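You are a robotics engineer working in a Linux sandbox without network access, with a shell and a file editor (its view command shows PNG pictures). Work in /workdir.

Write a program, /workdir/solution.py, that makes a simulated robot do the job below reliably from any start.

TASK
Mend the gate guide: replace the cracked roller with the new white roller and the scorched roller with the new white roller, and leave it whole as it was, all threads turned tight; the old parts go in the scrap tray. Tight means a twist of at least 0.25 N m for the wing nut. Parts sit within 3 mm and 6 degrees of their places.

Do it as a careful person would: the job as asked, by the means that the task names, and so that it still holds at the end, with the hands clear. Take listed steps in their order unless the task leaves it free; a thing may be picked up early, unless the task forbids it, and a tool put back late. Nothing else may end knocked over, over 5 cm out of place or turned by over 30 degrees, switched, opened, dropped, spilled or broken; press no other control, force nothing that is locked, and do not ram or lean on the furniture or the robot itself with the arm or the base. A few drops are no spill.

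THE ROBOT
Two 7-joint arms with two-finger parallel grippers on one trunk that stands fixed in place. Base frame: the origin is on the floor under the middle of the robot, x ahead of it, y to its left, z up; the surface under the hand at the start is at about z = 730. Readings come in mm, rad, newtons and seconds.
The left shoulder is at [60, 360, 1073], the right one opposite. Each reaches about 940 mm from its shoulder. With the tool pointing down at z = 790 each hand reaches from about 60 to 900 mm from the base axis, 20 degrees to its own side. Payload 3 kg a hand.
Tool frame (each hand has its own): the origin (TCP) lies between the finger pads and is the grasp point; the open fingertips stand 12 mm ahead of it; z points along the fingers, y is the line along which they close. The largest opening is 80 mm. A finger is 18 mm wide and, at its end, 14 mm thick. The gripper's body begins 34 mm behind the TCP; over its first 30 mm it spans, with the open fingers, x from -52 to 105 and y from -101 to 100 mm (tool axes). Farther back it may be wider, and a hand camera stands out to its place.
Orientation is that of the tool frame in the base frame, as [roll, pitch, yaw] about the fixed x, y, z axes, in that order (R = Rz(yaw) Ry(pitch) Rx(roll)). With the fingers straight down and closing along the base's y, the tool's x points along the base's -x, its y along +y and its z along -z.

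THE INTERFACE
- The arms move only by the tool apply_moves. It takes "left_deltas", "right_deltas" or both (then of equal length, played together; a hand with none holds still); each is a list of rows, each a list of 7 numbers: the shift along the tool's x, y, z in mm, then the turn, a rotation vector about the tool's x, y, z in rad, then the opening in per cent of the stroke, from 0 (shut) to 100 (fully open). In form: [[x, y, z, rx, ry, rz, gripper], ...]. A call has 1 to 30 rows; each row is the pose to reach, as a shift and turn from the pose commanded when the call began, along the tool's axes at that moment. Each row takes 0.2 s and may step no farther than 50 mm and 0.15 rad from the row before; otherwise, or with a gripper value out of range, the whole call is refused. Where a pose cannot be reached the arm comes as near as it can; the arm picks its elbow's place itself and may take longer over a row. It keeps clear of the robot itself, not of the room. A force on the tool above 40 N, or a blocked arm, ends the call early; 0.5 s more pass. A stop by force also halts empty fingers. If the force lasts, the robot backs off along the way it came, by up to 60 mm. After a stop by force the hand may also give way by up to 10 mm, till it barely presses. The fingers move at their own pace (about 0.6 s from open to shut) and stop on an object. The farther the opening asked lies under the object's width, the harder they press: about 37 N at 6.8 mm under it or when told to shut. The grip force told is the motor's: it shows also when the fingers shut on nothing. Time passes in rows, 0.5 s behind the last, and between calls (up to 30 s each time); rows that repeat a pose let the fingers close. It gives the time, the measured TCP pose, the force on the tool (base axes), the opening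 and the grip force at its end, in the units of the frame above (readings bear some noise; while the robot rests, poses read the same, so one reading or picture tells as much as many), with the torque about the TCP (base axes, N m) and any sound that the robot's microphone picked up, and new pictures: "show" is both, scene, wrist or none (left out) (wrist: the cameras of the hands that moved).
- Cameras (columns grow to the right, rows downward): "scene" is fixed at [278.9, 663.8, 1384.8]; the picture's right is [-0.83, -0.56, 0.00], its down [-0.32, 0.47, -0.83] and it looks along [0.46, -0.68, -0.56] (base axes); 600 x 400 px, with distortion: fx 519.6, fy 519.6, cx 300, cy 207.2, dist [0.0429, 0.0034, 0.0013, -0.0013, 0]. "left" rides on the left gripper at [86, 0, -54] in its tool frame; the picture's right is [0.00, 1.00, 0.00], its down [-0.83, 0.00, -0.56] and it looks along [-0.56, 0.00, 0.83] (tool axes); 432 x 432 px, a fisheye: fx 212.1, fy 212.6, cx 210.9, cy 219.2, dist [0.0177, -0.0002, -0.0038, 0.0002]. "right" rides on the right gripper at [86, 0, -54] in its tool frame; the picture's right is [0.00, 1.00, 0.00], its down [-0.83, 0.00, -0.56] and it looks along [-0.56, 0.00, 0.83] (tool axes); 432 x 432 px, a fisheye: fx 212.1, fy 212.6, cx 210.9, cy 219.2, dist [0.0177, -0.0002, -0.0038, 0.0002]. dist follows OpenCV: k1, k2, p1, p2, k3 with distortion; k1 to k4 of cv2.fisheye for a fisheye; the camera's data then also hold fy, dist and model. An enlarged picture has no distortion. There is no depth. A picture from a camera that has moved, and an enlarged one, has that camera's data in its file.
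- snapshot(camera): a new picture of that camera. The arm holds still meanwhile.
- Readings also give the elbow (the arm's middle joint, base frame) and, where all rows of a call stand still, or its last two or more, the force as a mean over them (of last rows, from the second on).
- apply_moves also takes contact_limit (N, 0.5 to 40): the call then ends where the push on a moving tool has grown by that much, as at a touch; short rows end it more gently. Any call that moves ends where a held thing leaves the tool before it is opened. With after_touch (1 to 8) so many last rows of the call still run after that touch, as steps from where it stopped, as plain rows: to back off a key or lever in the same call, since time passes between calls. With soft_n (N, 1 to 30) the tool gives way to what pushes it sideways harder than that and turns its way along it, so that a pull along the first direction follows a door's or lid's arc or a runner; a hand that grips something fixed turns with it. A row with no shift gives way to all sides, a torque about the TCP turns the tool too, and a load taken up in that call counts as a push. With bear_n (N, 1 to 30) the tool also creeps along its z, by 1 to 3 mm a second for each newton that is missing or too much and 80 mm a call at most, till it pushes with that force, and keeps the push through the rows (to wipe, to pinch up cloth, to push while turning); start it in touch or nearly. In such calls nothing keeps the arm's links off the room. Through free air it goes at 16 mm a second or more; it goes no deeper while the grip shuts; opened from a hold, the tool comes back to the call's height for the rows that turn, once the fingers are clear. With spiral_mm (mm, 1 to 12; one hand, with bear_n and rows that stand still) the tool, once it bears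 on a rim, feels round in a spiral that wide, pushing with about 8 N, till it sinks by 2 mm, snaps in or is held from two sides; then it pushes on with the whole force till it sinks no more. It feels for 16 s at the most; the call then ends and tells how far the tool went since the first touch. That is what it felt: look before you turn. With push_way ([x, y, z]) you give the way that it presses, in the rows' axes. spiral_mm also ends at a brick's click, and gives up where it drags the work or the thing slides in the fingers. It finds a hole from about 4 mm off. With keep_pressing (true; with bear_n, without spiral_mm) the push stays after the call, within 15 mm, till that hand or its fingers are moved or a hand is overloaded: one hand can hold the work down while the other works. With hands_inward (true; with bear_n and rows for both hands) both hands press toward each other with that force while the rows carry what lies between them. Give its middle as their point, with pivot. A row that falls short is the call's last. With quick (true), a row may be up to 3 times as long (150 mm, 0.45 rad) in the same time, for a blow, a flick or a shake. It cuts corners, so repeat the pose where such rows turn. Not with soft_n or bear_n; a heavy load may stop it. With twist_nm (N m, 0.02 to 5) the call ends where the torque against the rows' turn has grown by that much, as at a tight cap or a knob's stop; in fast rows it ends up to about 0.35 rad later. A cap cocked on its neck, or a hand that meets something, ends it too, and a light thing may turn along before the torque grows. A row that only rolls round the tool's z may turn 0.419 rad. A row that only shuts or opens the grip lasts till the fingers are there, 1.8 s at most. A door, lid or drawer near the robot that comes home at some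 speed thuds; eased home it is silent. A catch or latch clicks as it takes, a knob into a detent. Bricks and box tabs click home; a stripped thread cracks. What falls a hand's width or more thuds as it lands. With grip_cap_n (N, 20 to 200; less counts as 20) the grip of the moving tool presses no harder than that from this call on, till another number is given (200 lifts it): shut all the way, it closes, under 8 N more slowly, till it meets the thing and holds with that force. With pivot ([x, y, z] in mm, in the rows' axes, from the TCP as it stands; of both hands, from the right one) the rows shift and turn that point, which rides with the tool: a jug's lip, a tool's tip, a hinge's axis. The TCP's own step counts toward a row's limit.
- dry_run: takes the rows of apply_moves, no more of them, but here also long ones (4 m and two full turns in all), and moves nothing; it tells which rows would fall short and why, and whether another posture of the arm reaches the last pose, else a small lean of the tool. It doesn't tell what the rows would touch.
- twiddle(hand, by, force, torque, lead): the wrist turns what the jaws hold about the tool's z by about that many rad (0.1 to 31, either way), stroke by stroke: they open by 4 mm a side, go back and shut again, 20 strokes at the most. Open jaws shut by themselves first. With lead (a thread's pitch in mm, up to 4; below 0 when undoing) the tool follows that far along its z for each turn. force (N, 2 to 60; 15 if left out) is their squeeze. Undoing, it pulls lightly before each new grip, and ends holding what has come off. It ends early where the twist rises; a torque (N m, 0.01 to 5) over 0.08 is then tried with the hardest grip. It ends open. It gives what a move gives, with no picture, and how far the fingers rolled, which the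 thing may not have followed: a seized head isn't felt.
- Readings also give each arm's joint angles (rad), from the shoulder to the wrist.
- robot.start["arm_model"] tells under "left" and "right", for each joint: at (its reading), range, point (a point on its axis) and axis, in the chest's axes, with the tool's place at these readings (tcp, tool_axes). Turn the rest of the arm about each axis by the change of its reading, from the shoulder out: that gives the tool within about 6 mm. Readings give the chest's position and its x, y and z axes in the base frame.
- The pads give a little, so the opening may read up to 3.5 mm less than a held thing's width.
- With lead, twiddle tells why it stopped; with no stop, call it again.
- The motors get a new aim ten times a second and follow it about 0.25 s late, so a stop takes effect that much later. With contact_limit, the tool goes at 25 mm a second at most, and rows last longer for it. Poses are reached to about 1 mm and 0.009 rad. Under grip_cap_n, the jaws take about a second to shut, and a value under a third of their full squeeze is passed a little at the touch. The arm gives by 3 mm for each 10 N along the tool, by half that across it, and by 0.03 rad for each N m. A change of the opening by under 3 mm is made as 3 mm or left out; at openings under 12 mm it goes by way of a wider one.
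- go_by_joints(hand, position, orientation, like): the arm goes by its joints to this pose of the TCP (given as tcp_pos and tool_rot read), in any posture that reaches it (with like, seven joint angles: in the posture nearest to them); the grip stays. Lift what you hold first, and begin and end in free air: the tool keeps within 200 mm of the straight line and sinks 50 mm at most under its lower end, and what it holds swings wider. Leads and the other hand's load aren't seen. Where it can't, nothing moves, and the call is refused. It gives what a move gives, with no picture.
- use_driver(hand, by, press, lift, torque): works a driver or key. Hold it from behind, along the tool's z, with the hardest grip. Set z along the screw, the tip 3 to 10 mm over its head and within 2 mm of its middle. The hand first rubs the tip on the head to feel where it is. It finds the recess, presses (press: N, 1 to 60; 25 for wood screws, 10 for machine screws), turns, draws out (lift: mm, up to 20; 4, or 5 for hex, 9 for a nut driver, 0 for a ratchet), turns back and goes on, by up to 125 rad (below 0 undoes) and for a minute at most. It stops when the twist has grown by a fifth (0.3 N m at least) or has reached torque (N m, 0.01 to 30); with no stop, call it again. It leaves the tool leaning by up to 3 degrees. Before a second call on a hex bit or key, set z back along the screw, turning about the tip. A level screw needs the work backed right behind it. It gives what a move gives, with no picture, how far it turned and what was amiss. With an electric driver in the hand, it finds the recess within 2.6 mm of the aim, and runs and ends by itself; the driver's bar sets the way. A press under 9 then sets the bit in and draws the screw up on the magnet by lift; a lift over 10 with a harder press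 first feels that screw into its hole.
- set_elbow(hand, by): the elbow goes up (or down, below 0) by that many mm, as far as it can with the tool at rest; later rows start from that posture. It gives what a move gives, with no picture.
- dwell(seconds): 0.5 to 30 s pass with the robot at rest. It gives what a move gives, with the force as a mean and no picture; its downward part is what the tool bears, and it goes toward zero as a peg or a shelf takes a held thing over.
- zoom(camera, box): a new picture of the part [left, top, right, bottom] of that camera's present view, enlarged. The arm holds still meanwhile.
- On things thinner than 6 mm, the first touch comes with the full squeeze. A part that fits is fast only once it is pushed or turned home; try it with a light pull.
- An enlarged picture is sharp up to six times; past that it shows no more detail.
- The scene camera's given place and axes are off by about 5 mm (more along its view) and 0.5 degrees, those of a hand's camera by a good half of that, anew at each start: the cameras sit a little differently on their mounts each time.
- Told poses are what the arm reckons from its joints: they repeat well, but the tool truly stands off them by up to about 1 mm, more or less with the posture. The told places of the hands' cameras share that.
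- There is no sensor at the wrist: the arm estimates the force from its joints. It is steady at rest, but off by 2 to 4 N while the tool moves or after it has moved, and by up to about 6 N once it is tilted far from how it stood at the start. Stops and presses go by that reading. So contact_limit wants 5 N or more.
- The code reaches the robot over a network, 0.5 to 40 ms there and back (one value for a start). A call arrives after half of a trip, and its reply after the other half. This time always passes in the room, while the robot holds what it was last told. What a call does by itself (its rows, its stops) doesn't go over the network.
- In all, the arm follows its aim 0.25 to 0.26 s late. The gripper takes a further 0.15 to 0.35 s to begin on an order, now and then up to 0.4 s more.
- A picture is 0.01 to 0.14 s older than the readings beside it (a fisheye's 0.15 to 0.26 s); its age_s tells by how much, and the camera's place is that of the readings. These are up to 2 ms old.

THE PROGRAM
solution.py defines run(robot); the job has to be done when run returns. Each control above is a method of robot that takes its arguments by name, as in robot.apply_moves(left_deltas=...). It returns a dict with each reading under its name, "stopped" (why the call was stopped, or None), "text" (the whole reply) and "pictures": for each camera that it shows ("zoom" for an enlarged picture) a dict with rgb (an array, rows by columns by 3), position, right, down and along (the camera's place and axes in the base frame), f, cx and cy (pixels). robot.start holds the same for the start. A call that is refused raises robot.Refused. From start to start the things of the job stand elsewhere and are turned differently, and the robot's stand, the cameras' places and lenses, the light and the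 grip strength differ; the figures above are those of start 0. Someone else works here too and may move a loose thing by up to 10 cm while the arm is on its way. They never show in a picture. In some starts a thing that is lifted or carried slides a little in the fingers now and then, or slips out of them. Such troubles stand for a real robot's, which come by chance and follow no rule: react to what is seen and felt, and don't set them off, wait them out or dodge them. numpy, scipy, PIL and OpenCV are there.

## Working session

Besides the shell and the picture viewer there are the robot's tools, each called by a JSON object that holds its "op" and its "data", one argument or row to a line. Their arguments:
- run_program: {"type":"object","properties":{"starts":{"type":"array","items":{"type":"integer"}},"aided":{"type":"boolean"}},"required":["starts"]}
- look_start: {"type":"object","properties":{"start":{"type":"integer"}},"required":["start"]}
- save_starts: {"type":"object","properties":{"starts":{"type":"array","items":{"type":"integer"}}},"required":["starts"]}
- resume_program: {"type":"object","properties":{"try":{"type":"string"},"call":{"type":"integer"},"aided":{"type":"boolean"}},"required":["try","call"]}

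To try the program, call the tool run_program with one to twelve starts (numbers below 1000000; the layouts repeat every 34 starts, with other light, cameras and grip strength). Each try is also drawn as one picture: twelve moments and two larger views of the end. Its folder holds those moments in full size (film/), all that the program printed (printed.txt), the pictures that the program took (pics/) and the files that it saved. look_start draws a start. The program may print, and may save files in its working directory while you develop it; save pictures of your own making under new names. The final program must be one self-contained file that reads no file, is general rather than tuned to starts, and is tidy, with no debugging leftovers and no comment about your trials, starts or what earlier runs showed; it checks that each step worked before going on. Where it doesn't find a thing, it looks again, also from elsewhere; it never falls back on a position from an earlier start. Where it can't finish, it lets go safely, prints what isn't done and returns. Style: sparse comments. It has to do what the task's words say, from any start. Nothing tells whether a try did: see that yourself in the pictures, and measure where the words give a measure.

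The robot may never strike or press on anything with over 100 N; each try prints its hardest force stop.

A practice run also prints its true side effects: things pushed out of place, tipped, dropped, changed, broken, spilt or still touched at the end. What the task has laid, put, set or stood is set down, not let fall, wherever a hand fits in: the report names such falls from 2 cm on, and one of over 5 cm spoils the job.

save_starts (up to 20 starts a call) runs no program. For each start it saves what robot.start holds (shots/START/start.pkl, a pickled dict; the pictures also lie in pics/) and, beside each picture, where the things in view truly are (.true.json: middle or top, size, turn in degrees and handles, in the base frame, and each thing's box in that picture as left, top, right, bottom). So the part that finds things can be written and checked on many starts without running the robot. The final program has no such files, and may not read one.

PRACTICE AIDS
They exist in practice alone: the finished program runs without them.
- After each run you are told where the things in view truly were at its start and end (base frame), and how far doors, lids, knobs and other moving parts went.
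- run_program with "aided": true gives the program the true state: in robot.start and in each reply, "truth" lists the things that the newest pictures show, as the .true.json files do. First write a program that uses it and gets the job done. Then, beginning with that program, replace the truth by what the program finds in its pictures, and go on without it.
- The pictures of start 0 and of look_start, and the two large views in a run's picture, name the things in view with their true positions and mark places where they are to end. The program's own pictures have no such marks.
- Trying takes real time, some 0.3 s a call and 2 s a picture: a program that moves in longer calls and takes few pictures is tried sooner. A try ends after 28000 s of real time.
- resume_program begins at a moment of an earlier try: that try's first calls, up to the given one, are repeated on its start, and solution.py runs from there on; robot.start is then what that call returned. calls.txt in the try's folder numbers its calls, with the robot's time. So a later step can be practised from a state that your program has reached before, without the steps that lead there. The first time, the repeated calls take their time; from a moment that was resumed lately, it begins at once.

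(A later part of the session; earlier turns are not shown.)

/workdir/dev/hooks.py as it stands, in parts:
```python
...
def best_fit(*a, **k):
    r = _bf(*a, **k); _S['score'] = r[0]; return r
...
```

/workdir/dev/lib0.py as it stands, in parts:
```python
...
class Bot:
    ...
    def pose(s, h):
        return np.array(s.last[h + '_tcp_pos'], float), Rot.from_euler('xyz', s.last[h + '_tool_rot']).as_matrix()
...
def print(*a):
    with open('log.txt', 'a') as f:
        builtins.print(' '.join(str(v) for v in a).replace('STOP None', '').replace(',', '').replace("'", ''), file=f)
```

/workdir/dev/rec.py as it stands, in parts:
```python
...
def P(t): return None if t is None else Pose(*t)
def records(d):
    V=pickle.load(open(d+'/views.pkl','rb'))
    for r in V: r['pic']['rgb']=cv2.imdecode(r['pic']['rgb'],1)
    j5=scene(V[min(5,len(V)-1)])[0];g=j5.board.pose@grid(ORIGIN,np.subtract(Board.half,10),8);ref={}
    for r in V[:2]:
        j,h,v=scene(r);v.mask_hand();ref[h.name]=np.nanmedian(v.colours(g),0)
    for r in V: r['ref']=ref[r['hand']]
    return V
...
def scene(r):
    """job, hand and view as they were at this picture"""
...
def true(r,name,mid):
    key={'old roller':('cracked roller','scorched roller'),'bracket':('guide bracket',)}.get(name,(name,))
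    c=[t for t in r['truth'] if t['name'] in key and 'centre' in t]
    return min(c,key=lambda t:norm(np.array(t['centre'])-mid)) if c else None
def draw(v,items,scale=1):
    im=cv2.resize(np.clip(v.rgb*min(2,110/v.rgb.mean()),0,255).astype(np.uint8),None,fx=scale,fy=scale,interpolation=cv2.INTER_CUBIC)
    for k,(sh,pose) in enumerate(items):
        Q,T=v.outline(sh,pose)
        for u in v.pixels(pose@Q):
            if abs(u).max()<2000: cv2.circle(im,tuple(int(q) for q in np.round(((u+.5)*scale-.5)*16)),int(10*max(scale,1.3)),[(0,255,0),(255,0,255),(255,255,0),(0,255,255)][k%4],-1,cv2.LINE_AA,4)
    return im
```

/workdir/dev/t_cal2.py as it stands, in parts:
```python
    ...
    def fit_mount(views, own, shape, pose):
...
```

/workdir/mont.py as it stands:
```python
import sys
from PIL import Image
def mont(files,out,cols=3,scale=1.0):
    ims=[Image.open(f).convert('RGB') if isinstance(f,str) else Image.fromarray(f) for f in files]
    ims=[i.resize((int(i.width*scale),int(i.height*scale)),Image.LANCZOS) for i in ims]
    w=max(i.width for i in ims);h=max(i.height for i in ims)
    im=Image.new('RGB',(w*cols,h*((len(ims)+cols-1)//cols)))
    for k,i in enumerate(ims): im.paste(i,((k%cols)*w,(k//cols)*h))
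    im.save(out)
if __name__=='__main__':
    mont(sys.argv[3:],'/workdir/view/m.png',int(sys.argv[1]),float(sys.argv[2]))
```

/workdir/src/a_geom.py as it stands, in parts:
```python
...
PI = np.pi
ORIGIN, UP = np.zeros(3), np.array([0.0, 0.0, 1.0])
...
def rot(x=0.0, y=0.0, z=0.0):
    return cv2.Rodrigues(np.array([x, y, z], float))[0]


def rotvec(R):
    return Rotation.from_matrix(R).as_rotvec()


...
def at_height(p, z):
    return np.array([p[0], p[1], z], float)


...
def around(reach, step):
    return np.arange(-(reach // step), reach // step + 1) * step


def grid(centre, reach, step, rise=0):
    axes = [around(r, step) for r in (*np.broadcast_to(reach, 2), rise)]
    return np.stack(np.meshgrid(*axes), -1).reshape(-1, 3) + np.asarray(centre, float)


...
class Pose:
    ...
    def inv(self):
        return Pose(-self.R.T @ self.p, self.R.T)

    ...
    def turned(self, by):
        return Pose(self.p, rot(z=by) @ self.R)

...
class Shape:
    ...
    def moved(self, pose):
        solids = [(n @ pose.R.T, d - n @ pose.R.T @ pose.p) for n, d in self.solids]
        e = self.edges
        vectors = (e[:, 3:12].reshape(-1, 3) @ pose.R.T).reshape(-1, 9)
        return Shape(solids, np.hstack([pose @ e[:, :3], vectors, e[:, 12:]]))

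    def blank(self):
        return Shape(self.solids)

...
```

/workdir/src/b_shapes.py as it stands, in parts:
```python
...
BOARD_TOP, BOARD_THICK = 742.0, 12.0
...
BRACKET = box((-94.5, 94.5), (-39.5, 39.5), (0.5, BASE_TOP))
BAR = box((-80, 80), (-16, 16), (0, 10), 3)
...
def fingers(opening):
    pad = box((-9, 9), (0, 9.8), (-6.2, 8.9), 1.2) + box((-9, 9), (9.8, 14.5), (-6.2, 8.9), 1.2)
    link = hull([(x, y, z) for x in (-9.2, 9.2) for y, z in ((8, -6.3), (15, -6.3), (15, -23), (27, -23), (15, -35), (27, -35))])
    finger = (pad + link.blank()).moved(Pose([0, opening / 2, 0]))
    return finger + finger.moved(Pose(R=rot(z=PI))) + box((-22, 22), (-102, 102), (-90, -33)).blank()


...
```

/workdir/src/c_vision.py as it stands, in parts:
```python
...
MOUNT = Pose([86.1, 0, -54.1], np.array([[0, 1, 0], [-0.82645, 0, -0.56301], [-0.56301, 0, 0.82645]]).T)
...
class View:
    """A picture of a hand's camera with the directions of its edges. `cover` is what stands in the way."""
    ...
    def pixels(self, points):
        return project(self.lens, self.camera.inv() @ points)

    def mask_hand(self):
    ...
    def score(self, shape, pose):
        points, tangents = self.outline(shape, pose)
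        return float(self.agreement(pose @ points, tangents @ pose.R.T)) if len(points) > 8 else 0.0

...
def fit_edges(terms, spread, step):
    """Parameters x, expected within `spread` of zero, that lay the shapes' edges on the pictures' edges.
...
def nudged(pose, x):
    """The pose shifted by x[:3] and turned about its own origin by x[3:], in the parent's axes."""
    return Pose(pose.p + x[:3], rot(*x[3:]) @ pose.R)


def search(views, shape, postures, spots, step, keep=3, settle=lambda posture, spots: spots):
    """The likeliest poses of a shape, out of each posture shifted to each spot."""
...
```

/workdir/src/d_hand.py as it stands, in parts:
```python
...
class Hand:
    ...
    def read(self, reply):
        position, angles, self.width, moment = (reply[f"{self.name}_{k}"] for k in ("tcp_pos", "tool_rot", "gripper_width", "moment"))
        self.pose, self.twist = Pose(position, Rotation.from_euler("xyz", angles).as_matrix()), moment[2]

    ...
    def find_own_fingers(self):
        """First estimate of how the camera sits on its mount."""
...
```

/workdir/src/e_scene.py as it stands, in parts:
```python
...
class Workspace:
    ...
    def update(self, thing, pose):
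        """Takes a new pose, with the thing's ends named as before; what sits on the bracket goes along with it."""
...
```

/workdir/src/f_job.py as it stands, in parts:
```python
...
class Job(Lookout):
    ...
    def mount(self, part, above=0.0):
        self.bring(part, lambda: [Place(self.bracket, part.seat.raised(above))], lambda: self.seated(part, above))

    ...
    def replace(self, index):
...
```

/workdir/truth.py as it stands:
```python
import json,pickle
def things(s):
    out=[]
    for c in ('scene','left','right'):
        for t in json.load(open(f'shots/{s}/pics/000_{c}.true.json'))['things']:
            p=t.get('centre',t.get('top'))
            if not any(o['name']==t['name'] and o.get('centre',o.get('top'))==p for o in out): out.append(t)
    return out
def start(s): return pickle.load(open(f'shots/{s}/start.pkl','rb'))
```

```bash
cd /workdir && grep -E "lower|pick|load|  ! " runs/022_start32/log.txt | cut -c1-210 | head -40; cat > dev/t7.py <<'E'
exec(open('/workdir/dev/rec.py').read())
V=records('runs/022_start32');ims=[]
for k in (5,9):
    j,h,v=scene(V[k]);h.mount=P(V[k+4 if k==9 else 22]['mount']) if 1 else MOUNT
    h.mount=P([r for r in V[10:] if r['hand']==h.name][0]['mount'])
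    print(h.name,h.mount.p-MOUNT.p,v.lens['f'],v.lens['cx'],v.lens['cy'],v.score(fingers(h.width),v.tool))
    v.rgb=255*(v.rgb/255)**.55
    im=draw(v,[(fingers(h.width),v.tool)],5)
    c=(v.pixels(v.tool@[[0,45,0],[0,-45,0]])*5).astype(int)
    ims.append(np.hstack([im[y-240:y+240,x-280:x+280] for x,y in c[::-1]]))
cv2.imwrite('view/m.png',np.vstack(ims)[...,::-1])
E
python3 dev/t7.py
```

```text
  29   58.8   lower short 0.3 off [ 0.1 -0.3  0.3] w 37.0 stretch 651 None
  70  163.1   pick - left wing nut 19.5 [722.4  32.6 855.9] [  0.3  -0.5 -27.1] stretch 650 cost 0.7 to board 0
  73  171.4   lower short -0.0 off [-0.2  0.  -0. ] w 41.9 stretch 650 None
 101  215.9   lower short -0.2 off [-0.1  0.1 -0.2] w 37.0 stretch 579 None
 142  319.9   pick - right wing nut 19.5 [643.5 -38.2 852.1] [ 0.7 -0.1 28.3] stretch 577 cost 0.8 to board 0
 145  328.4   lower short 0.5 off [-0.1 -0.1  0.5] w 41.9 stretch 577 None
 149  335.0   load v28 True 0.62 w 20.4 slid [-2.3 -0.6 -2.1] [ 0.5 -1.2  0. ] wing nut [ 722.4 -138.9  813.5] yaw -11.0 tilt 1.3 | ERR [-1.6 -0.9 -2.5] true yaw -11.0 tilt 1
 151  339.9   lower short 2.1 off [ 0.1 -0.1  2.1] w 20.4 stretch 623 wing nut
 163  352.4   pick - right bridge bar 31.8 [682.1  -4.2 832.3] [ 0.6  0.4 41.3] stretch 630 cost 0.2 to board 0
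 166  360.6   lower short -0.2 off [ 0.1 -0.5 -0.2] w 54.0 stretch 630 None
 191  411.3   pick - left old roller 39.5 [721.6  32.8 819. ] [ -0.4   0.  -32.1] stretch 651 cost 1.6 to scrap tray 0
 194  419.6   lower short -0.2 off [ 0.   0.4 -0.2] w 62.0 stretch 651 None
 199  430.6   load v44 True 0.75 w 38.9 slid [0.  0.1 0.4] [-0.7 -1.  -0. ] old roller [779.6 315.2 833.9] yaw -108.4 tilt 1.2 | ERR [-0.4  0.2  0.9] true yaw -110.0 tilt 0
 201  435.3   lower short 0.2 off [0.2 0.  0.2] w 38.9 stretch 642 old roller
 213  451.9   pick - right white roller 39.5 [ 836.4 -116.6  789.7] [  5.5 -19.2  15.9] stretch 671 cost 4.2 to bracket 0
 216  460.0   lower short 0.2 off [-0.2 -1.   0.2] w 61.7 stretch 671 None
 221  466.8   load v50 True 0.75 w 39.1 slid [-2.6 -1.4 -0.8] [ 0.4 -0.6 -0. ] white roller [721.1  30.9 890.3] yaw 0.8 tilt 0.6 | ERR [ 0.1 -1.1 -2.7] true yaw -84.0 tilt 0
 223  473.8   lower short 2.2 off [1.8 0.1 2.2] w 39.1 stretch 622 white roller
 237  494.0   pick - left old roller 39.5 [644.3 -36.9 818.9] [ -0.2  -0.1 -32.5] stretch 619 cost 1.9 to scrap tray 0
 240  502.9   lower short -0.4 off [ 0.3 -0.3 -0.4] w 61.9 stretch 619 None
 245  514.6   load v58 True 0.73 w 39.1 slid [ 0.  -0.2  0.6] [-0.6 -0.4 -0. ] old roller [784.3 234.1 833.9] yaw -174.4 tilt 0.8 | ERR [0.3 0.1 0.9] true yaw -176.0 tilt 0
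 247  519.3   lower short -0.2 off [ 0.1 -0.5 -0.2] w 39.1 stretch 650 old roller
 259  536.0   pick - right white roller 39.5 [ 883.7 -315.5  789.2] [  0.5 -25.8   0.8] stretch 669 cost 4.4 to bracket 0
 262  544.3   lower short -0.4 off [-0.5  0.1 -0.4] w 62.0 stretch 669 None
 267  552.0   load v64 True 0.72 w 39.1 slid [-3.1 -0.5 -0.8] [ 0.  -0.2  0. ] white roller [644.2 -36.8 889.8] yaw 29.0 tilt 0.2 | ERR [-0.8  0.2 -3.2] true yaw 134.0 tilt 0
 269  556.7    ! apply_moves stopped in row 10 (right hand): the force on the tool changed by as much as was asked; the commanded pose now lies on the row's line, as far along as the tool got
 270  558.1   lower short 56.5 off [ 0.4  0.7 56.5] w 39.1 stretch 508 white roller
 274  561.3   load v66 True 0.74 w 39.1 slid [ 0. -0.  0.] [ 0.1 -0.   0. ] white roller [640.3 -38.1 888.3] yaw 28.9 tilt 0.1 | ERR [-0.7 -0.1 -2.7] true yaw 134.0 tilt 0
 276  568.3   lower short 2.2 off [ 2.2 -0.5  2.2] w 39.1 stretch 508 white roller
 288  585.1   pick rough right bridge bar 61.1 [736.9 -64.3 753.8] [  4.1  13.1 162.5] stretch 697 cost 27.3 to board 0
 291  595.5   lower short 1.8 off [ 0.6 -0.2  1.8] w 79.9 stretch 697 None
 296  604.3   load v72 False 0.08 w 32.6 slid [0. 0. 0.] [0. 0. 0.] bridge bar [ 604.3 -201.9  804.3] yaw 162.7 tilt 0.3 | ERR [-17.7 -10.9  12.3] true yaw 118.0 tilt 34
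 298  608.5   lower short 1.7 off [0.1 0.1 1.7] w 31.8 stretch 528 bridge bar
 317  644.8   pick - right bridge bar 31.8 [ 617.3 -186.3  752.4] [ -0.   -0.1 -61.9] stretch 508 cost 0.5 to bracket 0
 320  653.2   lower short 1.4 off [-0.3  0.2  1.4] w 53.9 stretch 508 None
 321  654.3    ! apply_moves stops so far: 1, the hardest at 40 N | stopped in row 1 (right hand): the force on the tool passed its limit at 40 N (the readings are from after the stop); the commanded pose is no
 322  655.2    ! apply_moves stops so far: 1, the hardest at 40 N
 323  657.3    ! apply_moves stops so far: 1, the hardest at 40 N
 323  657.3   pick False 36.8
 325  658.7    ! apply_moves stops so far: 1, the hardest at 40 N
right [-3.2  1.4 -2.1] 255.9 216.8 100.5 0.36650003700342826
left [ 1.4  1.7 -1.4] 255.9 216.8 100.5 0.638998191236409
```

View /workdir/view/m.png

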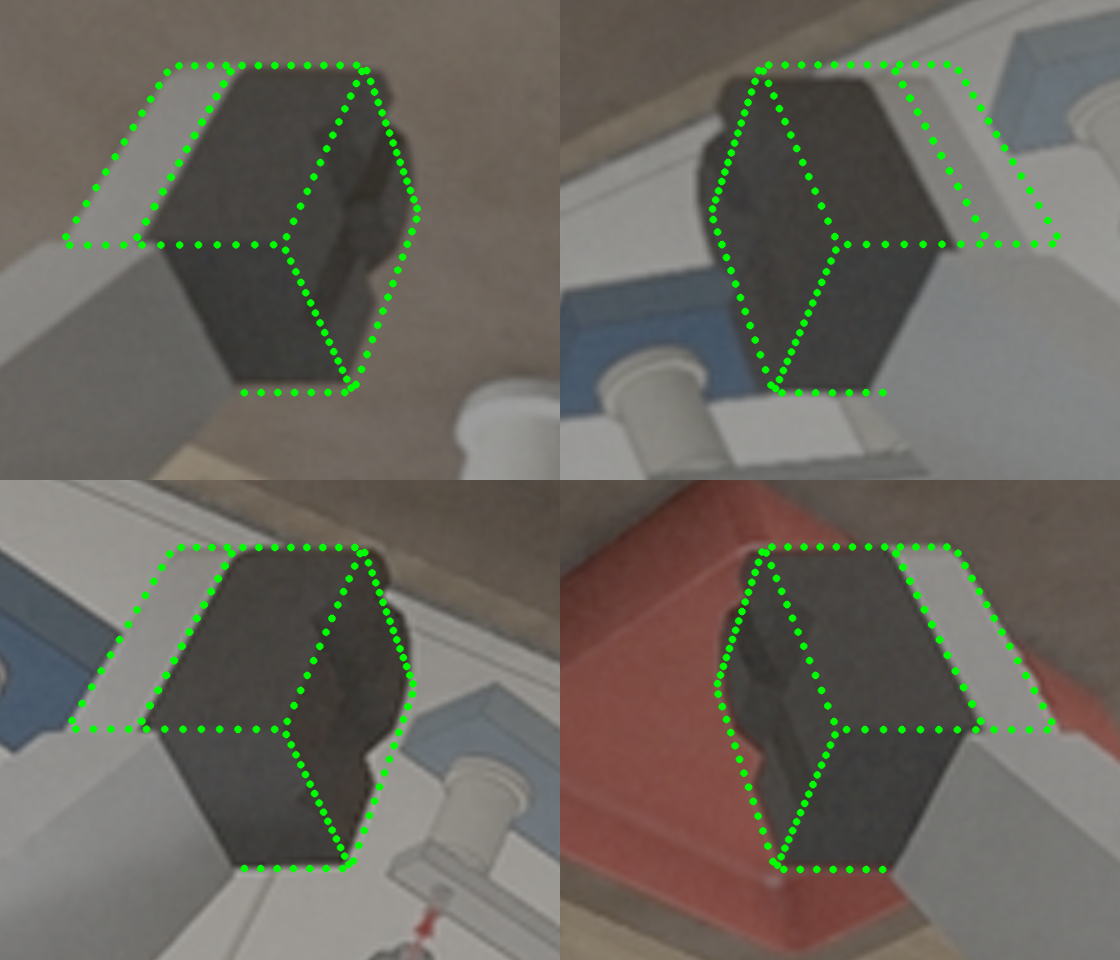

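```bash
cd /workdir && cat > dev/t6.py <<'E'
exec(open('/workdir/dev/rec.py').read())
for d,ks in (('runs/022_start32',(2,3,4,5)),('runs/019_start6',(2,3,4,5)),('runs/019_start8',(6,7,8,9))):
    V=records(d)
    j,h,_=scene(V[ks[0]]);h.mount=MOUNT
    vs=[View(h,V[k]['pic'],V[k]['width']) for k in ks]
    h.look=lambda *a:vs[3]
    h.find_own_fingers();print(d,h.name,h.mount.p-MOUNT.p, h.width);seat=h.mount
    t=true(V[ks[0]],'bracket',j.bracket.middle)
    guide = sum((part.shape.blank().moved(part.seat) for part in j.nuts + j.old), BRACKET + BAR.moved(j.bar.seat))
    T=Pose(np.array(t['centre'])-52*UP,rot(z=np.radians(t['yaw'])))
    if T.R[:,0]@j.bracket.pose.R[:,0]<0: T=T.turned(PI)
    for v in vs[:3]: v.mask_hand()
    for lean in np.arange(-.03,.02,.006):
        h.mount = Pose(R=rot(y=lean)) @ seat
        poses = search(vs[:3], guide, [T.turned(a) for a in around(0.03, 0.01)], grid(ORIGIN, 3, 1, 4), 1, keep=1)
        s0,p0=best_fit(vs[:3],guide,poses,[2,2,1,0,0,.02],1.2)
        s,m,p=fit_mount(vs[:3],vs[3],guide,poses[0])
        print('  %.2f'%np.degrees(lean),round(s0,3),p0.p-T.p,'->',round(s,3),round(vs[3].score(fingers(h.width),vs[3].tool),3),m.p-MOUNT.p,np.degrees(rotvec(m.R@MOUNT.R.T)).round(2).tolist(),p.p-T.p)
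E
python3 dev/t6.py
```

```text
runs/022_start32 right [-1.6  1.9 -4.1] 79.9
  -1.72 0.804 [-1.5 -0.4 -1.3] -> 0.856 0.6 [-0.6  1.9 -1.8] [0.29, -1.36, -0.15] [-1.3 -1.1 -2.2]
  -1.38 0.82 [-1.9 -0.7 -1.6] -> 0.844 0.598 [-0.8  2.  -2.1] [0.23, -1.17, -0.13] [-1.2 -0.6 -2.1]
  -1.03 0.815 [-2.4 -1.1 -2.2] -> 0.859 0.592 [-1.3  2.  -2.2] [0.22, -1.03, -0.07] [-1.3 -0.8 -2.3]
  -0.69 0.804 [-1.8 -1.  -4.2] -> 0.873 0.387 [-2.9  1.3 -2.2] [0.02, -0.55, 0.13] [-1.1 -1.1 -2.9]
  -0.34 0.755 [-3.2 -1.9 -4.8] -> 0.873 0.369 [-3.1  1.4 -2.1] [0.0, -0.48, 0.24] [-1.1 -1.1 -3. ]
  -0.00 0.722 [-2.8 -1.5 -5.7] -> 0.873 0.37 [-3.2  1.4 -2.2] [0.01, -0.44, 0.19] [-1.1 -1.1 -2.9]
  0.34 0.651 [-3.2 -0.9 -4.3] -> 0.797 0.495 [-2.3  2.8 -2.9] [0.28, -0.37, -0.03] [-1.7 -0.2 -2.6]
  0.69 0.61 [-3.3 -1.1 -4.4] -> 0.541 0.605 [-2.   2.5 -4.3] [0.46, 0.31, 0.03] [-3.  -1.9 -1.4]
  1.03 0.576 [-3.7 -1.3 -5.3] -> 0.539 0.604 [-2.   2.5 -4.3] [0.47, 0.34, 0.05] [-3.  -1.9 -1.5]
runs/019_start6 left [-2.3  3.  -3. ] 80.0
  -1.72 0.794 [ 0.3 -0.5  1.4] -> 0.859 0.588 [-1.8  2.8 -1.7] [-0.16, -0.85, 0.03] [-0.1 -0.  -0.6]
  -1.38 0.835 [-0.1 -0.3  0.3] -> 0.859 0.587 [-1.8  2.8 -1.7] [-0.17, -0.84, 0.03] [-0.1 -0.  -0.6]
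  -1.03 0.853 [-0.1 -0.2 -0.5] -> 0.859 0.587 [-1.9  2.7 -1.7] [-0.17, -0.82, 0.04] [-0.1 -0.  -0.6]
  -0.69 0.842 [-0.4  0.5 -1.5] -> 0.859 0.586 [-1.9  2.8 -1.7] [-0.17, -0.8, 0.05] [-0.1 -0.  -0.6]
  -0.34 0.796 [-0.8  1.3 -2.5] -> 0.86 0.584 [-2.   2.8 -1.7] [-0.17, -0.78, 0.06] [-0.1  0.  -0.6]
  -0.00 0.769 [-1.1  1.6 -3.9] -> 0.86 0.582 [-2.   2.8 -1.7] [-0.17, -0.77, 0.07] [-0.1  0.  -0.7]
  0.34 0.736 [-1.   2.1 -4.1] -> 0.805 0.587 [-2.5  2.2 -2.7] [-0.36, -0.1, -0.15] [-0.6  1.3 -2.4]
  0.69 0.701 [-1.7  2.3 -5.6] -> 0.771 0.588 [-2.8  2.7 -3. ] [-0.15, 0.13, -0.0] [-1.   1.5 -4. ]
  1.03 0.602 [-2.9  2.1 -4.1] -> 0.755 0.587 [-2.8  2.7 -3. ] [-0.12, 0.14, -0.01] [-1.4  2.1 -3.9]
runs/019_start8 left [ 3.2 -2.2 -2.7] 80.0
  -1.72 0.705 [ 0.3 -0.4  2.6] -> 0.845 0.58 [ 3.7 -1.9 -1.6] [0.06, -0.66, 0.11] [-0.1  1.   2.3]
  -1.38 0.769 [0.5 1.1 2.5] -> 0.846 0.581 [ 3.6 -1.9 -1.6] [0.05, -0.63, 0.09] [-0.1  1.   2.3]
  -1.03 0.825 [0.1 0.7 2.3] -> 0.844 0.578 [ 3.7 -2.  -1.8] [0.05, -0.55, 0.08] [-0.2  0.7  2.2]
  -0.69 0.846 [-0.   1.   2.3] -> 0.844 0.578 [ 3.6 -2.  -1.8] [0.05, -0.54, 0.08] [-0.2  0.7  2.2]
  -0.34 0.833 [-0.4  0.5  1.9] -> 0.844 0.579 [ 3.6 -2.  -1.8] [0.05, -0.53, 0.07] [-0.2  0.7  2.2]
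  -0.00 0.794 [-0.5  1.   1.7] -> 0.844 0.58 [ 3.5 -2.  -1.8] [0.05, -0.52, 0.07] [-0.2  0.8  2.2]
  0.34 0.732 [-1.4 -0.3  1.7] -> 0.846 0.582 [ 3.4 -2.1 -1.8] [0.04, -0.47, 0.02] [-0.2  0.8  2.1]
  0.69 0.703 [-0.2  1.5 -0.3] -> 0.85 0.571 [ 2.7 -2.3 -1.7] [0.02, -0.29, -0.08] [-0.1  0.9  1.9]
  1.03 0.661 [-0.4  1.7 -0.7] -> 0.85 0.569 [ 2.6 -2.2 -1.8] [0.03, -0.25, -0.04] [-0.1  0.8  1.8]
```

```bash
cd /workdir && cat > dev/t8.py <<'E'
exec(open('/workdir/dev/rec.py').read())
def fm(views, own, shape, pose, zs, fs, ts):
    hand = own.hand;S=1
    f0=[(v.lens['f'],v.lens.get('fy',v.lens['f'])) for v in views+[own]]
    for step in (2, 1.2,1.2,1.2):
        seat = hand.mount
        if zs<1: pose=Pose(at_height(pose.p,BOARD_TOP+.4),pose.R)
        Z=lambda x: Pose(R=np.diag([1+x[12],1+x[12],1]))
        terms = [(v, shape, lambda x, v=v: Z(x)@(v.tool @ nudged(seat, x[:6])).inv() @ nudged(pose, x[6:12])) for v in views]
        terms+=[(own, fingers(own.opening), lambda x: Z(x)@nudged(seat, x[:6]).inv())]*2
        x = fit_edges(terms, [1, 1, 1, 0.004, 0.004, 0.004, 2, 2, zs, ts, ts, 0.02,fs], step)
        hand.mount, pose = nudged(seat, x[:6]), nudged(pose, x[6:12]);S*=1+x[12]
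        for v,(a,b) in zip(views+[own],f0): v.lens['f']=a*S;v.lens['fy']=b*S
    r=np.mean([view.score(shape, pose) for view in views]),own.score(fingers(own.opening),own.tool), hand.mount, pose,S
    for v,(a,b) in zip(views+[own],f0): v.lens['f']=a;v.lens['fy']=b
    return r
for d in sorted(sum((glob.glob(a) for a in sys.argv[1:]),[])):
    V=records(d)
    for ks in ((2,3,4,5),(6,7,8,9)):
        j,h,_=scene(V[ks[0]]);h.mount=MOUNT
        vs=[View(h,V[k]['pic'],V[k]['width']) for k in ks]
        h.look=lambda *a:vs[3]
        h.find_own_fingers();seat=Pose(R=rot(y=-.006))@h.mount
        t=true(V[ks[0]],'bracket',j.bracket.middle)
        guide = sum((part.shape.blank().moved(part.seat) for part in j.nuts + j.old), BRACKET + BAR.moved(j.bar.seat))
        T=Pose(np.array(t['centre'])-52*UP,rot(z=np.radians(t['yaw'])))
        if T.R[:,0]@j.bracket.pose.R[:,0]<0: T=T.turned(PI)
        for v in vs[:3]: v.mask_hand()
        h.mount=seat
        p0 = search(vs[:3], guide, [T.turned(a) for a in around(0.03, 0.01)], grid(ORIGIN, 3, 1, 4), 1, keep=1)[0]
        o=[]
        for a in ((1,1e-6,0),(1,.004,0)):
            h.mount=seat
            s,sf,m,p,S=fm(vs[:3],vs[3],guide,p0,*a)
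            o.append(f"{s:.3f} {sf:.3f} {np.degrees(rotvec(m.R@MOUNT.R.T)).round(2).tolist()} {p.p-T.p} f{100*(S-1):+.2f}%")
        print(d[5:],h.name[0],' | '.join(o),flush=True)
E
(python3 dev/t8.py 'runs/019_*' > /tmp/a.txt 2>&1 &) ; python3 dev/t8.py 'runs/022_*'; sleep 8; cat /tmp/a.txt
```

```text
022_start13 l 0.877 0.607 [-0.24, -0.53, -0.04] [0.2 0.8 0.5] f+0.00% | 0.877 0.607 [-0.24, -0.52, -0.04] [0.2 0.8 0.4] f+0.04%
022_start13 r 0.869 0.603 [-0.11, -0.75, 0.15] [-0.9  0.5  0.1] f+0.00% | 0.869 0.602 [-0.08, -0.55, 0.18] [-0.9  0.4 -0.4] f+0.99%
022_start15 l 0.873 0.614 [0.0, 0.11, 0.12] [ 0.3 -0.5  0.8] f+0.00% | 0.873 0.613 [0.0, 0.12, 0.12] [ 0.3 -0.5  0.8] f+0.06%
022_start15 r 0.864 0.614 [-0.24, -0.55, -0.32] [ 0.4 -0.9  1.3] f+0.00% | 0.864 0.615 [-0.24, -0.48, -0.34] [ 0.5 -0.9  0.9] f+0.44%
022_start2 l 0.838 0.618 [0.1, -0.52, 0.07] [0.1 0.8 1.4] f+0.00% | 0.838 0.618 [0.08, -0.46, 0.07] [0.2 0.8 1.2] f+0.27%
022_start2 r 0.865 0.615 [-0.09, -0.45, 0.25] [-1.4 -0.   0.1] f-0.00% | 0.864 0.615 [-0.1, -0.47, 0.25] [-1.4 -0.   0.2] f-0.13%
022_start23 r 0.838 0.549 [-0.01, -0.59, 0.27] [-0.9 -0.4  0.4] f+0.00% | 0.838 0.549 [-0.01, -0.58, 0.28] [-0.9 -0.4  0.4] f+0.05%
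022_start23 l 0.847 0.577 [0.16, -0.35, 0.05] [-0.3  0.3  1.1] f+0.00% | 0.847 0.576 [0.15, -0.23, 0.04] [-0.2  0.4  0.7] f+0.62%
022_start27 r 0.856 0.599 [-0.29, -0.38, -0.02] [-0.8 -0.1  0.6] f+0.00% | 0.857 0.601 [-0.28, -0.32, -0.01] [-0.8 -0.1  0.3] f+0.34%
022_start27 l 0.861 0.613 [-0.23, -0.6, -0.05] [-1.1  0.6  0.4] f+0.00% | 0.862 0.612 [-0.24, -0.54, -0.07] [-1.   0.7  0.2] f+0.38%
022_start30 r 0.842 0.631 [-0.05, -0.55, -0.08] [-0.9 -1.2  1.6] f-0.00% | 0.842 0.631 [-0.04, -0.57, -0.08] [-0.9 -1.2  1.7] f-0.13%
022_start30 l 0.851 0.666 [0.47, 0.01, 0.14] [ 0.6 -0.2  1.1] f+0.00% | 0.851 0.667 [0.47, 0.1, 0.12] [ 0.6 -0.2  0.8] f+0.53%
022_start32 r 0.855 0.598 [0.33, -1.2, -0.09] [-1.5 -1.2 -2.5] f+0.00% | 0.852 0.601 [0.23, -0.86, -0.18] [-1.2 -0.9 -3.5] f+1.87%
022_start32 l 0.876 0.639 [0.21, -0.45, 0.33] [0.1 0.  0.8] f+0.00% | 0.876 0.639 [0.22, -0.38, 0.34] [ 0.1 -0.   0.5] f+0.46%
022_start4 l 0.840 0.634 [0.22, -0.73, 0.1] [-0.1  0.1  0.8] f+0.00% | 0.840 0.635 [0.21, -0.62, 0.11] [-0.1  0.1  0.5] f+0.66%
022_start4 r 0.849 0.637 [-0.36, -0.41, 0.01] [-1.6 -0.8  0.9] f-0.00% | 0.849 0.638 [-0.37, -0.47, -0.01] [-1.6 -0.9  1.1] f-0.48%
022_start5 l 0.884 0.610 [-0.33, -0.15, 0.01] [1.  0.1 0.9] f-0.00% | 0.884 0.611 [-0.32, -0.2, 0.01] [1.  0.2 1.1] f-0.36%
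022_start5 r 0.854 0.581 [-0.24, -0.39, 0.08] [-0.5  0.5  0.1] f+0.00% | 0.857 0.578 [-0.2, -0.25, 0.12] [-0.5  0.5 -0.3] f+0.82%
022_start7 l 0.821 0.570 [0.05, -0.29, -0.32] [0.7 0.2 0.7] f-0.00% | 0.822 0.571 [0.05, -0.34, -0.32] [0.6 0.2 0.8] f-0.25%
022_start7 r 0.859 0.574 [0.08, -0.73, -0.2] [ 0.5 -0.1  0.1] f+0.00% | 0.859 0.574 [0.09, -0.69, -0.2] [ 0.5 -0.1 -0.1] f+0.22%
019_start10 l 0.814 0.560 [-0.15, -0.37, 0.16] [-0.5  0.3  0.4] f+0.00% | 0.814 0.559 [-0.16, -0.29, 0.15] [-0.5  0.2  0.2] f+0.40%
019_start10 r 0.864 0.627 [-0.06, -0.49, -0.07] [-1.4 -0.3  0.2] f-0.00% | 0.864 0.627 [-0.05, -0.53, -0.08] [-1.4 -0.4  0.4] f-0.25%
019_start12 r 0.811 0.611 [-0.18, -0.21, -0.38] [-1.   0.1 -0.5] f+0.00% | 0.812 0.611 [-0.17, -0.15, -0.35] [-0.8  0.1 -0.7] f+0.30%
019_start12 l 0.839 0.602 [-0.11, -0.46, -0.4] [-0.   0.6  1.2] f+0.00% | 0.839 0.602 [-0.11, -0.45, -0.4] [-0.   0.6  1.2] f+0.01%
019_start14 l 0.866 0.616 [0.05, -0.25, -0.41] [-0.2  0.7  0.7] f+0.00% | 0.866 0.616 [0.04, -0.18, -0.41] [-0.1  0.7  0.4] f+0.39%
019_start14 r 0.838 0.586 [-0.27, -0.66, 0.05] [-1.1  0.5 -0. ] f+0.00% | 0.840 0.586 [-0.26, -0.53, 0.06] [-1.1  0.4 -0.4] f+0.70%
019_start16 r 0.852 0.582 [-0.2, -0.32, 0.02] [ 1.3 -0.7  0.3] f+0.00% | 0.854 0.581 [-0.19, -0.23, 0.04] [ 1.3 -0.7  0. ] f+0.45%
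019_start16 l 0.873 0.653 [-0.21, -0.28, 0.18] [-0.2  0.6  0.6] f-0.00% | 0.874 0.653 [-0.21, -0.36, 0.18] [-0.2  0.6  0.9] f-0.52%
019_start17 l 0.853 0.627 [0.08, -0.34, 0.29] [-0.4  0.1  0.1] f+0.00% | 0.852 0.627 [0.08, -0.31, 0.28] [-0.4  0.1 -0. ] f+0.14%
019_start17 r 0.862 0.640 [-0.32, -0.54, -0.05] [-1.5 -1.3  1.3] f-0.00% | 0.862 0.640 [-0.32, -0.56, -0.05] [-1.5 -1.3  1.4] f-0.12%
019_start18 r 0.851 0.581 [-0.23, -0.44, -0.35] [-1.5 -0.8  0.2] f+0.00% | 0.851 0.581 [-0.23, -0.33, -0.32] [-1.5 -0.8 -0.2] f+0.64%
019_start18 l 0.870 0.601 [-0.35, -0.4, 0.06] [-0.3  0.1  1.4] f+0.00% | 0.870 0.602 [-0.35, -0.31, 0.05] [-0.3  0.1  1.1] f+0.45%
019_start19 r 0.862 0.656 [0.03, -0.5, 0.2] [0.5 0.3 0.2] f-0.00% | 0.862 0.656 [0.04, -0.53, 0.21] [0.4 0.2 0.4] f-0.21%
019_start19 l 0.864 0.633 [0.04, -0.5, -0.06] [-0.2  0.   0.5] f+0.00% | 0.864 0.633 [0.04, -0.44, -0.05] [-0.2  0.   0.3] f+0.38%
019_start21 r 0.836 0.637 [0.1, -0.32, -0.15] [ 0.1 -1.5  0.2] f-0.00% | 0.836 0.636 [0.09, -0.36, -0.16] [ 0.  -1.5  0.4] f-0.20%
019_start21 l 0.833 0.591 [0.08, -0.78, -0.04] [0.1 0.4 1.2] f+0.00% | 0.833 0.590 [0.08, -0.72, -0.02] [0.1 0.4 0.9] f+0.36%
019_start31 l 0.827 0.604 [0.02, -0.33, 0.27] [0.2 0.4 0.8] f+0.00% | 0.827 0.603 [-0.0, -0.25, 0.2] [0.4 0.3 0.5] f+0.41%
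019_start31 r 0.833 0.610 [-0.08, -0.42, -0.42] [-0.1 -1.   0.8] f-0.00% | 0.831 0.609 [-0.06, -0.48, -0.4] [-0.2 -1.   1. ] f-0.45%
019_start6 l 0.855 0.590 [-0.14, -0.89, 0.02] [-0.1  0.  -0.7] f+0.00% | 0.863 0.590 [-0.13, -0.65, 0.03] [-0.1  0.1 -1.3] f+1.09%
019_start6 r 0.866 0.650 [-0.15, -0.23, 0.01] [-1.3 -0.4  0.1] f-0.00% | 0.866 0.651 [-0.15, -0.26, 0.01] [-1.3 -0.4  0.2] f-0.19%
019_start8 r 0.829 0.555 [-0.09, -0.75, -0.02] [-0.1 -1.5 -0.1] f+0.00% | 0.829 0.554 [-0.08, -0.63, 0.02] [-0.  -1.5 -0.6] f+0.60%
019_start8 l 0.843 0.578 [0.07, -0.56, 0.16] [-0.2  0.7  2.2] f+0.00% | 0.843 0.579 [0.07, -0.55, 0.16] [-0.2  0.7  2.2] f+0.02%
019_start9 l 0.860 0.653 [-0.1, -0.41, -0.11] [-0.6  0.5  1. ] f+0.00% | 0.859 0.653 [-0.11, -0.38, -0.13] [-0.6  0.5  0.9] f+0.18%
019_start9 r 0.871 0.615 [0.05, -0.81, -0.35] [ 0.6 -0.1  0.4] f+0.00% | 0.872 0.615 [0.09, -0.64, -0.29] [ 0.6 -0.2 -0. ] f+0.93%
```

```bash
cd /workdir && python3 - <<'E'
s=open('dev/t8.py').read()
a=s.index('def fm');b=s.index('for d in')
s=s[:a]+'''def fm(views, own, shape, pose, zs, fs, cs, ts, gs):
    hand = own.hand;A=np.eye(3);G=np.zeros(3)
    L0=[dict(v.lens) for v in views+[own]];t0=own.tool
    for step in (2, 1.2,1.2,1.2):
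        seat = hand.mount
        if zs<1: pose=Pose(at_height(pose.p,BOARD_TOP+.4),pose.R)
        Z=lambda x: Pose(R=np.array([[1+x[12],0,x[14]],[0,1+x[12]+x[13],x[15]],[0,0,1]]))
        terms = [(v, shape, lambda x, v=v: Z(x)@(v.tool @ nudged(seat, x[:6])).inv() @ nudged(pose, x[6:12])) for v in views]
        terms+=[(own, fingers(own.opening), lambda x: Z(x)@nudged(seat, x[:6]).inv()@Pose(G+x[16:19]))]*2
        x = fit_edges(terms, [1, 1, 1, 0.004, 0.004, 0.004, 2, 2, zs, ts, ts, 0.02,fs,fs,cs,cs,gs,gs,gs], step)
        hand.mount, pose = nudged(seat, x[:6]), nudged(pose, x[6:12]);A=A@Z(x).R;G=G+x[16:19]
        for v,l in zip(views+[own],L0): v.lens.update(f=l['f']*A[0,0],fy=l['f']*A[1,1],cx=l['cx']+l['f']*A[0,2],cy=l['cy']+l['f']*A[1,2])
    r=np.mean([view.score(shape, pose) for view in views]),own.score(fingers(own.opening),own.tool@Pose(G)), hand.mount, pose,f"{100*(A-np.eye(3))[[0,1,0,1],[0,1,2,2]]} {G} {np.degrees(pose.tilt):.2f}"
    for v,l in zip(views+[own],L0): v.lens.clear();v.lens.update(l)
    return r
'''+s[b:]
s=s.replace("((1,1e-6,0),(1,.004,0))","((1,0,0,0,0),(.01,0,0,0,0),(.01,.01,0,0,0),(.01,0,.02,0,0),(1,0,.02,0,0),(.01,.01,.02,0,0),(1,0,0,.004,0),(.01,0,0,0,2))").replace("f{100*(S-1):+.2f}%","{S}").replace("' | '.join(o)","'\\n   '+'\\n   '.join(o)").replace("{p.p-T.p}","{m.p-MOUNT.p} {p.p-T.p}")
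open('dev/t9.py','w').write(s)
E
python3 dev/t9.py runs/022_start32 runs/019_start6 runs/019_start8
```

```text
019_start6 l 
   0.855 0.590 [-0.14, -0.89, 0.02] [-1.6  2.9 -1.7] [-0.1  0.  -0.7] [ 0.  0. -0.  0.] [-0.  0.  0.] 0.00
   0.849 0.589 [-0.28, -1.09, -0.17] [-1.5  2.2 -1.4] [ 0.2 -0.6  0.4] [-0.  0. -0. -0.] [-0. -0. -0.] 0.00
   0.861 0.585 [-0.16, -0.94, -0.03] [-2.2  2.6 -1.3] [-0.1 -0.2  0.4] [-0.7 -0.2 -0.  -0. ] [-0. -0. -0.] 0.00
   0.856 0.592 [-0.13, -0.44, 0.03] [-1.1  2.7 -1.7] [-0.1  0.2  0.4] [ 0.   0.  -0.2 -1.3] [-0. -0. -0.] 0.00
   0.856 0.589 [-0.01, -1.05, 0.14] [-1.8  3.  -1.8] [-0.  0. -1.] [ 0.   0.  -0.3  0.5] [-0.  0.  0.] 0.00
   0.864 0.587 [-0.21, -0.01, 0.03] [-1.3  2.7 -2.5] [-0.1  0.1  0.4] [ 0.4  1.1  0.  -1.7] [-0. -0. -0.] 0.00
   0.861 0.591 [-0.11, -0.88, 0.04] [-1.5  3.  -1.8] [ 0.   0.1 -0.7] [ 0.  0. -0.  0.] [-0. -0.  0.] 0.30
   0.867 0.591 [-0.03, -0.49, 0.14] [-3.1  3.4 -2.7] [-0.  -0.1  0.4] [ 0.  0. -0. -0.] [-1.3  0.1 -0.3] 0.00
019_start6 r 
   0.866 0.650 [-0.15, -0.23, 0.01] [ 3.1 -3.7 -2.5] [-1.3 -0.4  0.1] [-0.  0.  0.  0.] [-0. -0.  0.] 0.00
   0.865 0.650 [-0.16, -0.25, -0.01] [ 3.1 -3.8 -2.5] [-1.4 -0.5  0.4] [-0. -0.  0. -0.] [-0. -0. -0.] 0.00
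   0.867 0.648 [-0.12, -0.23, 0.02] [ 2.7 -3.7 -2.1] [-1.3 -0.5  0.4] [-0.7 -0.3  0.   0. ] [-0. -0. -0.] 0.00
   0.866 0.650 [-0.21, -0.19, -0.06] [ 3.2 -3.9 -2.5] [-1.4 -0.4  0.4] [-0.   0.   0.1 -0.2] [-0. -0. -0.] 0.00
   0.865 0.650 [-0.18, -0.36, 0.02] [ 2.9 -3.6 -2.5] [-1.3 -0.4 -0.2] [-0.   0.   0.1  0.4] [-0. -0. -0.] 0.00
   0.867 0.649 [-0.2, -0.26, -0.01] [ 2.6 -3.7 -2. ] [-1.3 -0.5  0.4] [-0.7 -0.4  0.2  0.1] [-0. -0. -0.] 0.00
   0.867 0.651 [-0.19, -0.23, -0.07] [ 3.1 -3.9 -2.5] [-1.5 -0.4  0.1] [-0.  0.  0.  0.] [-0. -0.  0.] 0.17
   0.866 0.649 [-0.2, -0.03, 0.04] [ 2.3 -3.9 -3. ] [-1.3 -0.4  0.4] [-0. -0. -0.  0.] [-0.6 -0.2 -0.3] 0.00
019_start8 r 
   0.828 0.555 [-0.09, -0.75, -0.02] [-1.1  1.3 -2.6] [-0.1 -1.5 -0.1] [ 0.  0. -0.  0.] [-0. -0.  0.] 0.00
   0.833 0.553 [-0.1, -0.81, -0.01] [-1.   1.4 -2.6] [-0.2 -1.3  0.4] [ 0.  0. -0. -0.] [-0. -0. -0.] 0.00
   0.842 0.539 [-0.11, -0.64, 0.07] [-1.4  1.5 -3. ] [-0.2 -1.2  0.4] [-0.1  0.6 -0.  -0. ] [-0. -0. -0.] 0.00
   0.833 0.554 [-0.04, -0.78, 0.06] [-1.   1.4 -2.6] [-0.2 -1.3  0.4] [ 0.   0.  -0.1 -0.1] [-0. -0. -0.] 0.00
   0.832 0.551 [-0.07, -1.07, 0.01] [-1.5  1.4 -2.7] [-0.2 -1.3 -0.7] [ 0.  0. -0.  1.] [-0. -0. -0.] 0.00
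   0.841 0.538 [-0.02, -0.48, 0.18] [-1.2  1.6 -3.2] [-0.2 -1.3  0.4] [ 0.1  0.9 -0.2 -0.3] [-0. -0. -0.] 0.00
   0.830 0.550 [-0.09, -0.79, 0.04] [-1.   1.5 -2.6] [ 0.  -1.4  0.1] [ 0.  0. -0.  0.] [-0.  0.  0.] 0.27
   0.841 0.546 [-0.09, -0.47, 0.06] [-2.4  1.5 -2.8] [-0.1 -1.2  0.4] [0. 0. 0. 0.] [-1.1 -0.   0.3] 0.00
019_start8 l 
   0.843 0.578 [0.07, -0.56, 0.16] [ 3.7 -1.8 -1.8] [-0.2  0.7  2.2] [ 0.  0. -0.  0.] [-0.  0.  0.] 0.00
   0.844 0.543 [-0.17, -0.38, 0.02] [ 3.  -2.6 -1.3] [0.3 0.8 0.4] [ 0.  0. -0.  0.] [-0. -0.  0.] 0.00
   0.843 0.579 [0.08, -0.17, 0.12] [ 4.4 -1.9 -4. ] [-0.   0.7  0.4] [ 2.2  2.3 -0.   0. ] [0. 0. 0.] 0.00
   0.845 0.573 [-0.03, -1.15, 0.01] [ 2.6 -2.2 -2. ] [-0.1  0.9  0.4] [ 0.   0.  -0.   2.2] [-0. -0.  0.] 0.00
   0.845 0.577 [0.06, -0.73, 0.14] [ 3.4 -1.9 -1.9] [-0.2  0.8  1.8] [-0.   0.  -0.   0.6] [-0.  0.  0.] 0.00
   0.844 0.577 [0.06, -0.78, 0.11] [ 3.6 -1.9 -3.3] [-0.2  0.8  0.4] [ 1.5  1.3 -0.   1.5] [-0.  0.  0.] 0.00
   0.845 0.579 [0.07, -0.56, 0.18] [ 3.7 -1.7 -1.8] [-0.3  0.7  2.1] [ 0.  0. -0.  0.] [-0.  0.  0.] 0.10
   0.850 0.577 [0.04, -0.22, 0.1] [ 2.4 -1.9 -0.3] [-0.1  0.8  0.4] [-0. -0. -0.  0.] [-1.  0.  2.] 0.00
022_start32 r 
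   0.855 0.598 [0.33, -1.2, -0.09] [-0.7  2.2 -2.1] [-1.5 -1.2 -2.5] [0. 0. 0. 0.] [-0. -0. -0.] 0.00
   0.675 0.596 [-0.04, -0.84, -0.41] [-0.7  1.1 -2.9] [-2.4 -0.4  0.4] [-0. -0. -0. -0.] [ 0.  0. -0.] 0.00
   0.685 0.582 [0.08, -0.48, 0.01] [-1.6  2.1 -3.4] [-2.5 -0.7  0.4] [-0.3  0.7 -0.   0. ] [-0.  0.  0.] 0.00
   0.693 0.584 [0.46, -0.26, 0.35] [-0.3  1.7 -2.9] [-3.7 -0.5  0.4] [-0.  -0.  -1.6 -1.5] [ 0.  0. -0.] 0.00
   0.858 0.596 [0.25, -1.69, -0.13] [-1.5  2.1 -2.3] [-1.3 -0.8 -3.6] [0.  0.  0.  1.6] [-0. -0. -0.] 0.00
   0.695 0.584 [0.48, -0.41, 0.37] [-0.5  1.7 -2.3] [-3.7 -0.5  0.4] [-0.4 -0.5 -1.7 -1.4] [ 0.  0. -0.] 0.00
   0.857 0.600 [0.27, -1.08, -0.12] [-0.7  2.  -2.3] [-1.1 -1.1 -2.8] [ 0.  0. -0.  0.] [-0. -0. -0.] 0.53
   0.571 0.599 [0.21, -0.54, -0.11] [ 0.4 -0.2 -4.1] [-3.1 -4.1  0.4] [-0. -0. -0.  0.] [ 1.4 -2.1 -0.8] 0.00
022_start32 l 
   0.876 0.639 [0.21, -0.45, 0.33] [ 1.5  2.  -1.4] [0.1 0.  0.8] [ 0.  0. -0.  0.] [-0.  0. -0.] 0.00
   0.873 0.639 [0.22, -0.42, 0.31] [ 1.5  1.9 -1.4] [ 0.1 -0.   0.4] [ 0.  0. -0.  0.] [-0. -0.  0.] 0.00
   0.876 0.637 [0.2, -0.28, 0.32] [ 1.6  2.  -2.1] [0.2 0.  0.4] [0.5 0.8 0.  0. ] [-0. -0.  0.] 0.00
   0.874 0.640 [0.25, -0.67, 0.35] [ 1.3  2.  -1.5] [0.1 0.1 0.4] [ 0.   0.  -0.1  0.7] [-0.  0. -0.] 0.00
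   0.874 0.640 [0.25, -0.68, 0.35] [ 1.2  2.  -1.5] [0.1 0.1 0.4] [ 0.   0.  -0.1  0.7] [-0.  0. -0.] 0.00
   0.876 0.638 [0.19, -0.44, 0.29] [ 1.4  1.9 -1.9] [0.2 0.1 0.4] [0.2 0.5 0.  0.4] [-0.  0.  0.] 0.00
   0.876 0.639 [0.19, -0.46, 0.28] [ 1.5  1.9 -1.4] [0.1 0.1 0.9] [ 0.  0. -0.  0.] [-0. -0. -0.] 0.04
   0.875 0.639 [0.22, -0.2, 0.34] [ 0.7  2.  -1.3] [0.2 0.1 0.4] [0. 0. 0. 0.] [-0.7 -0.   0.6] 0.00
```

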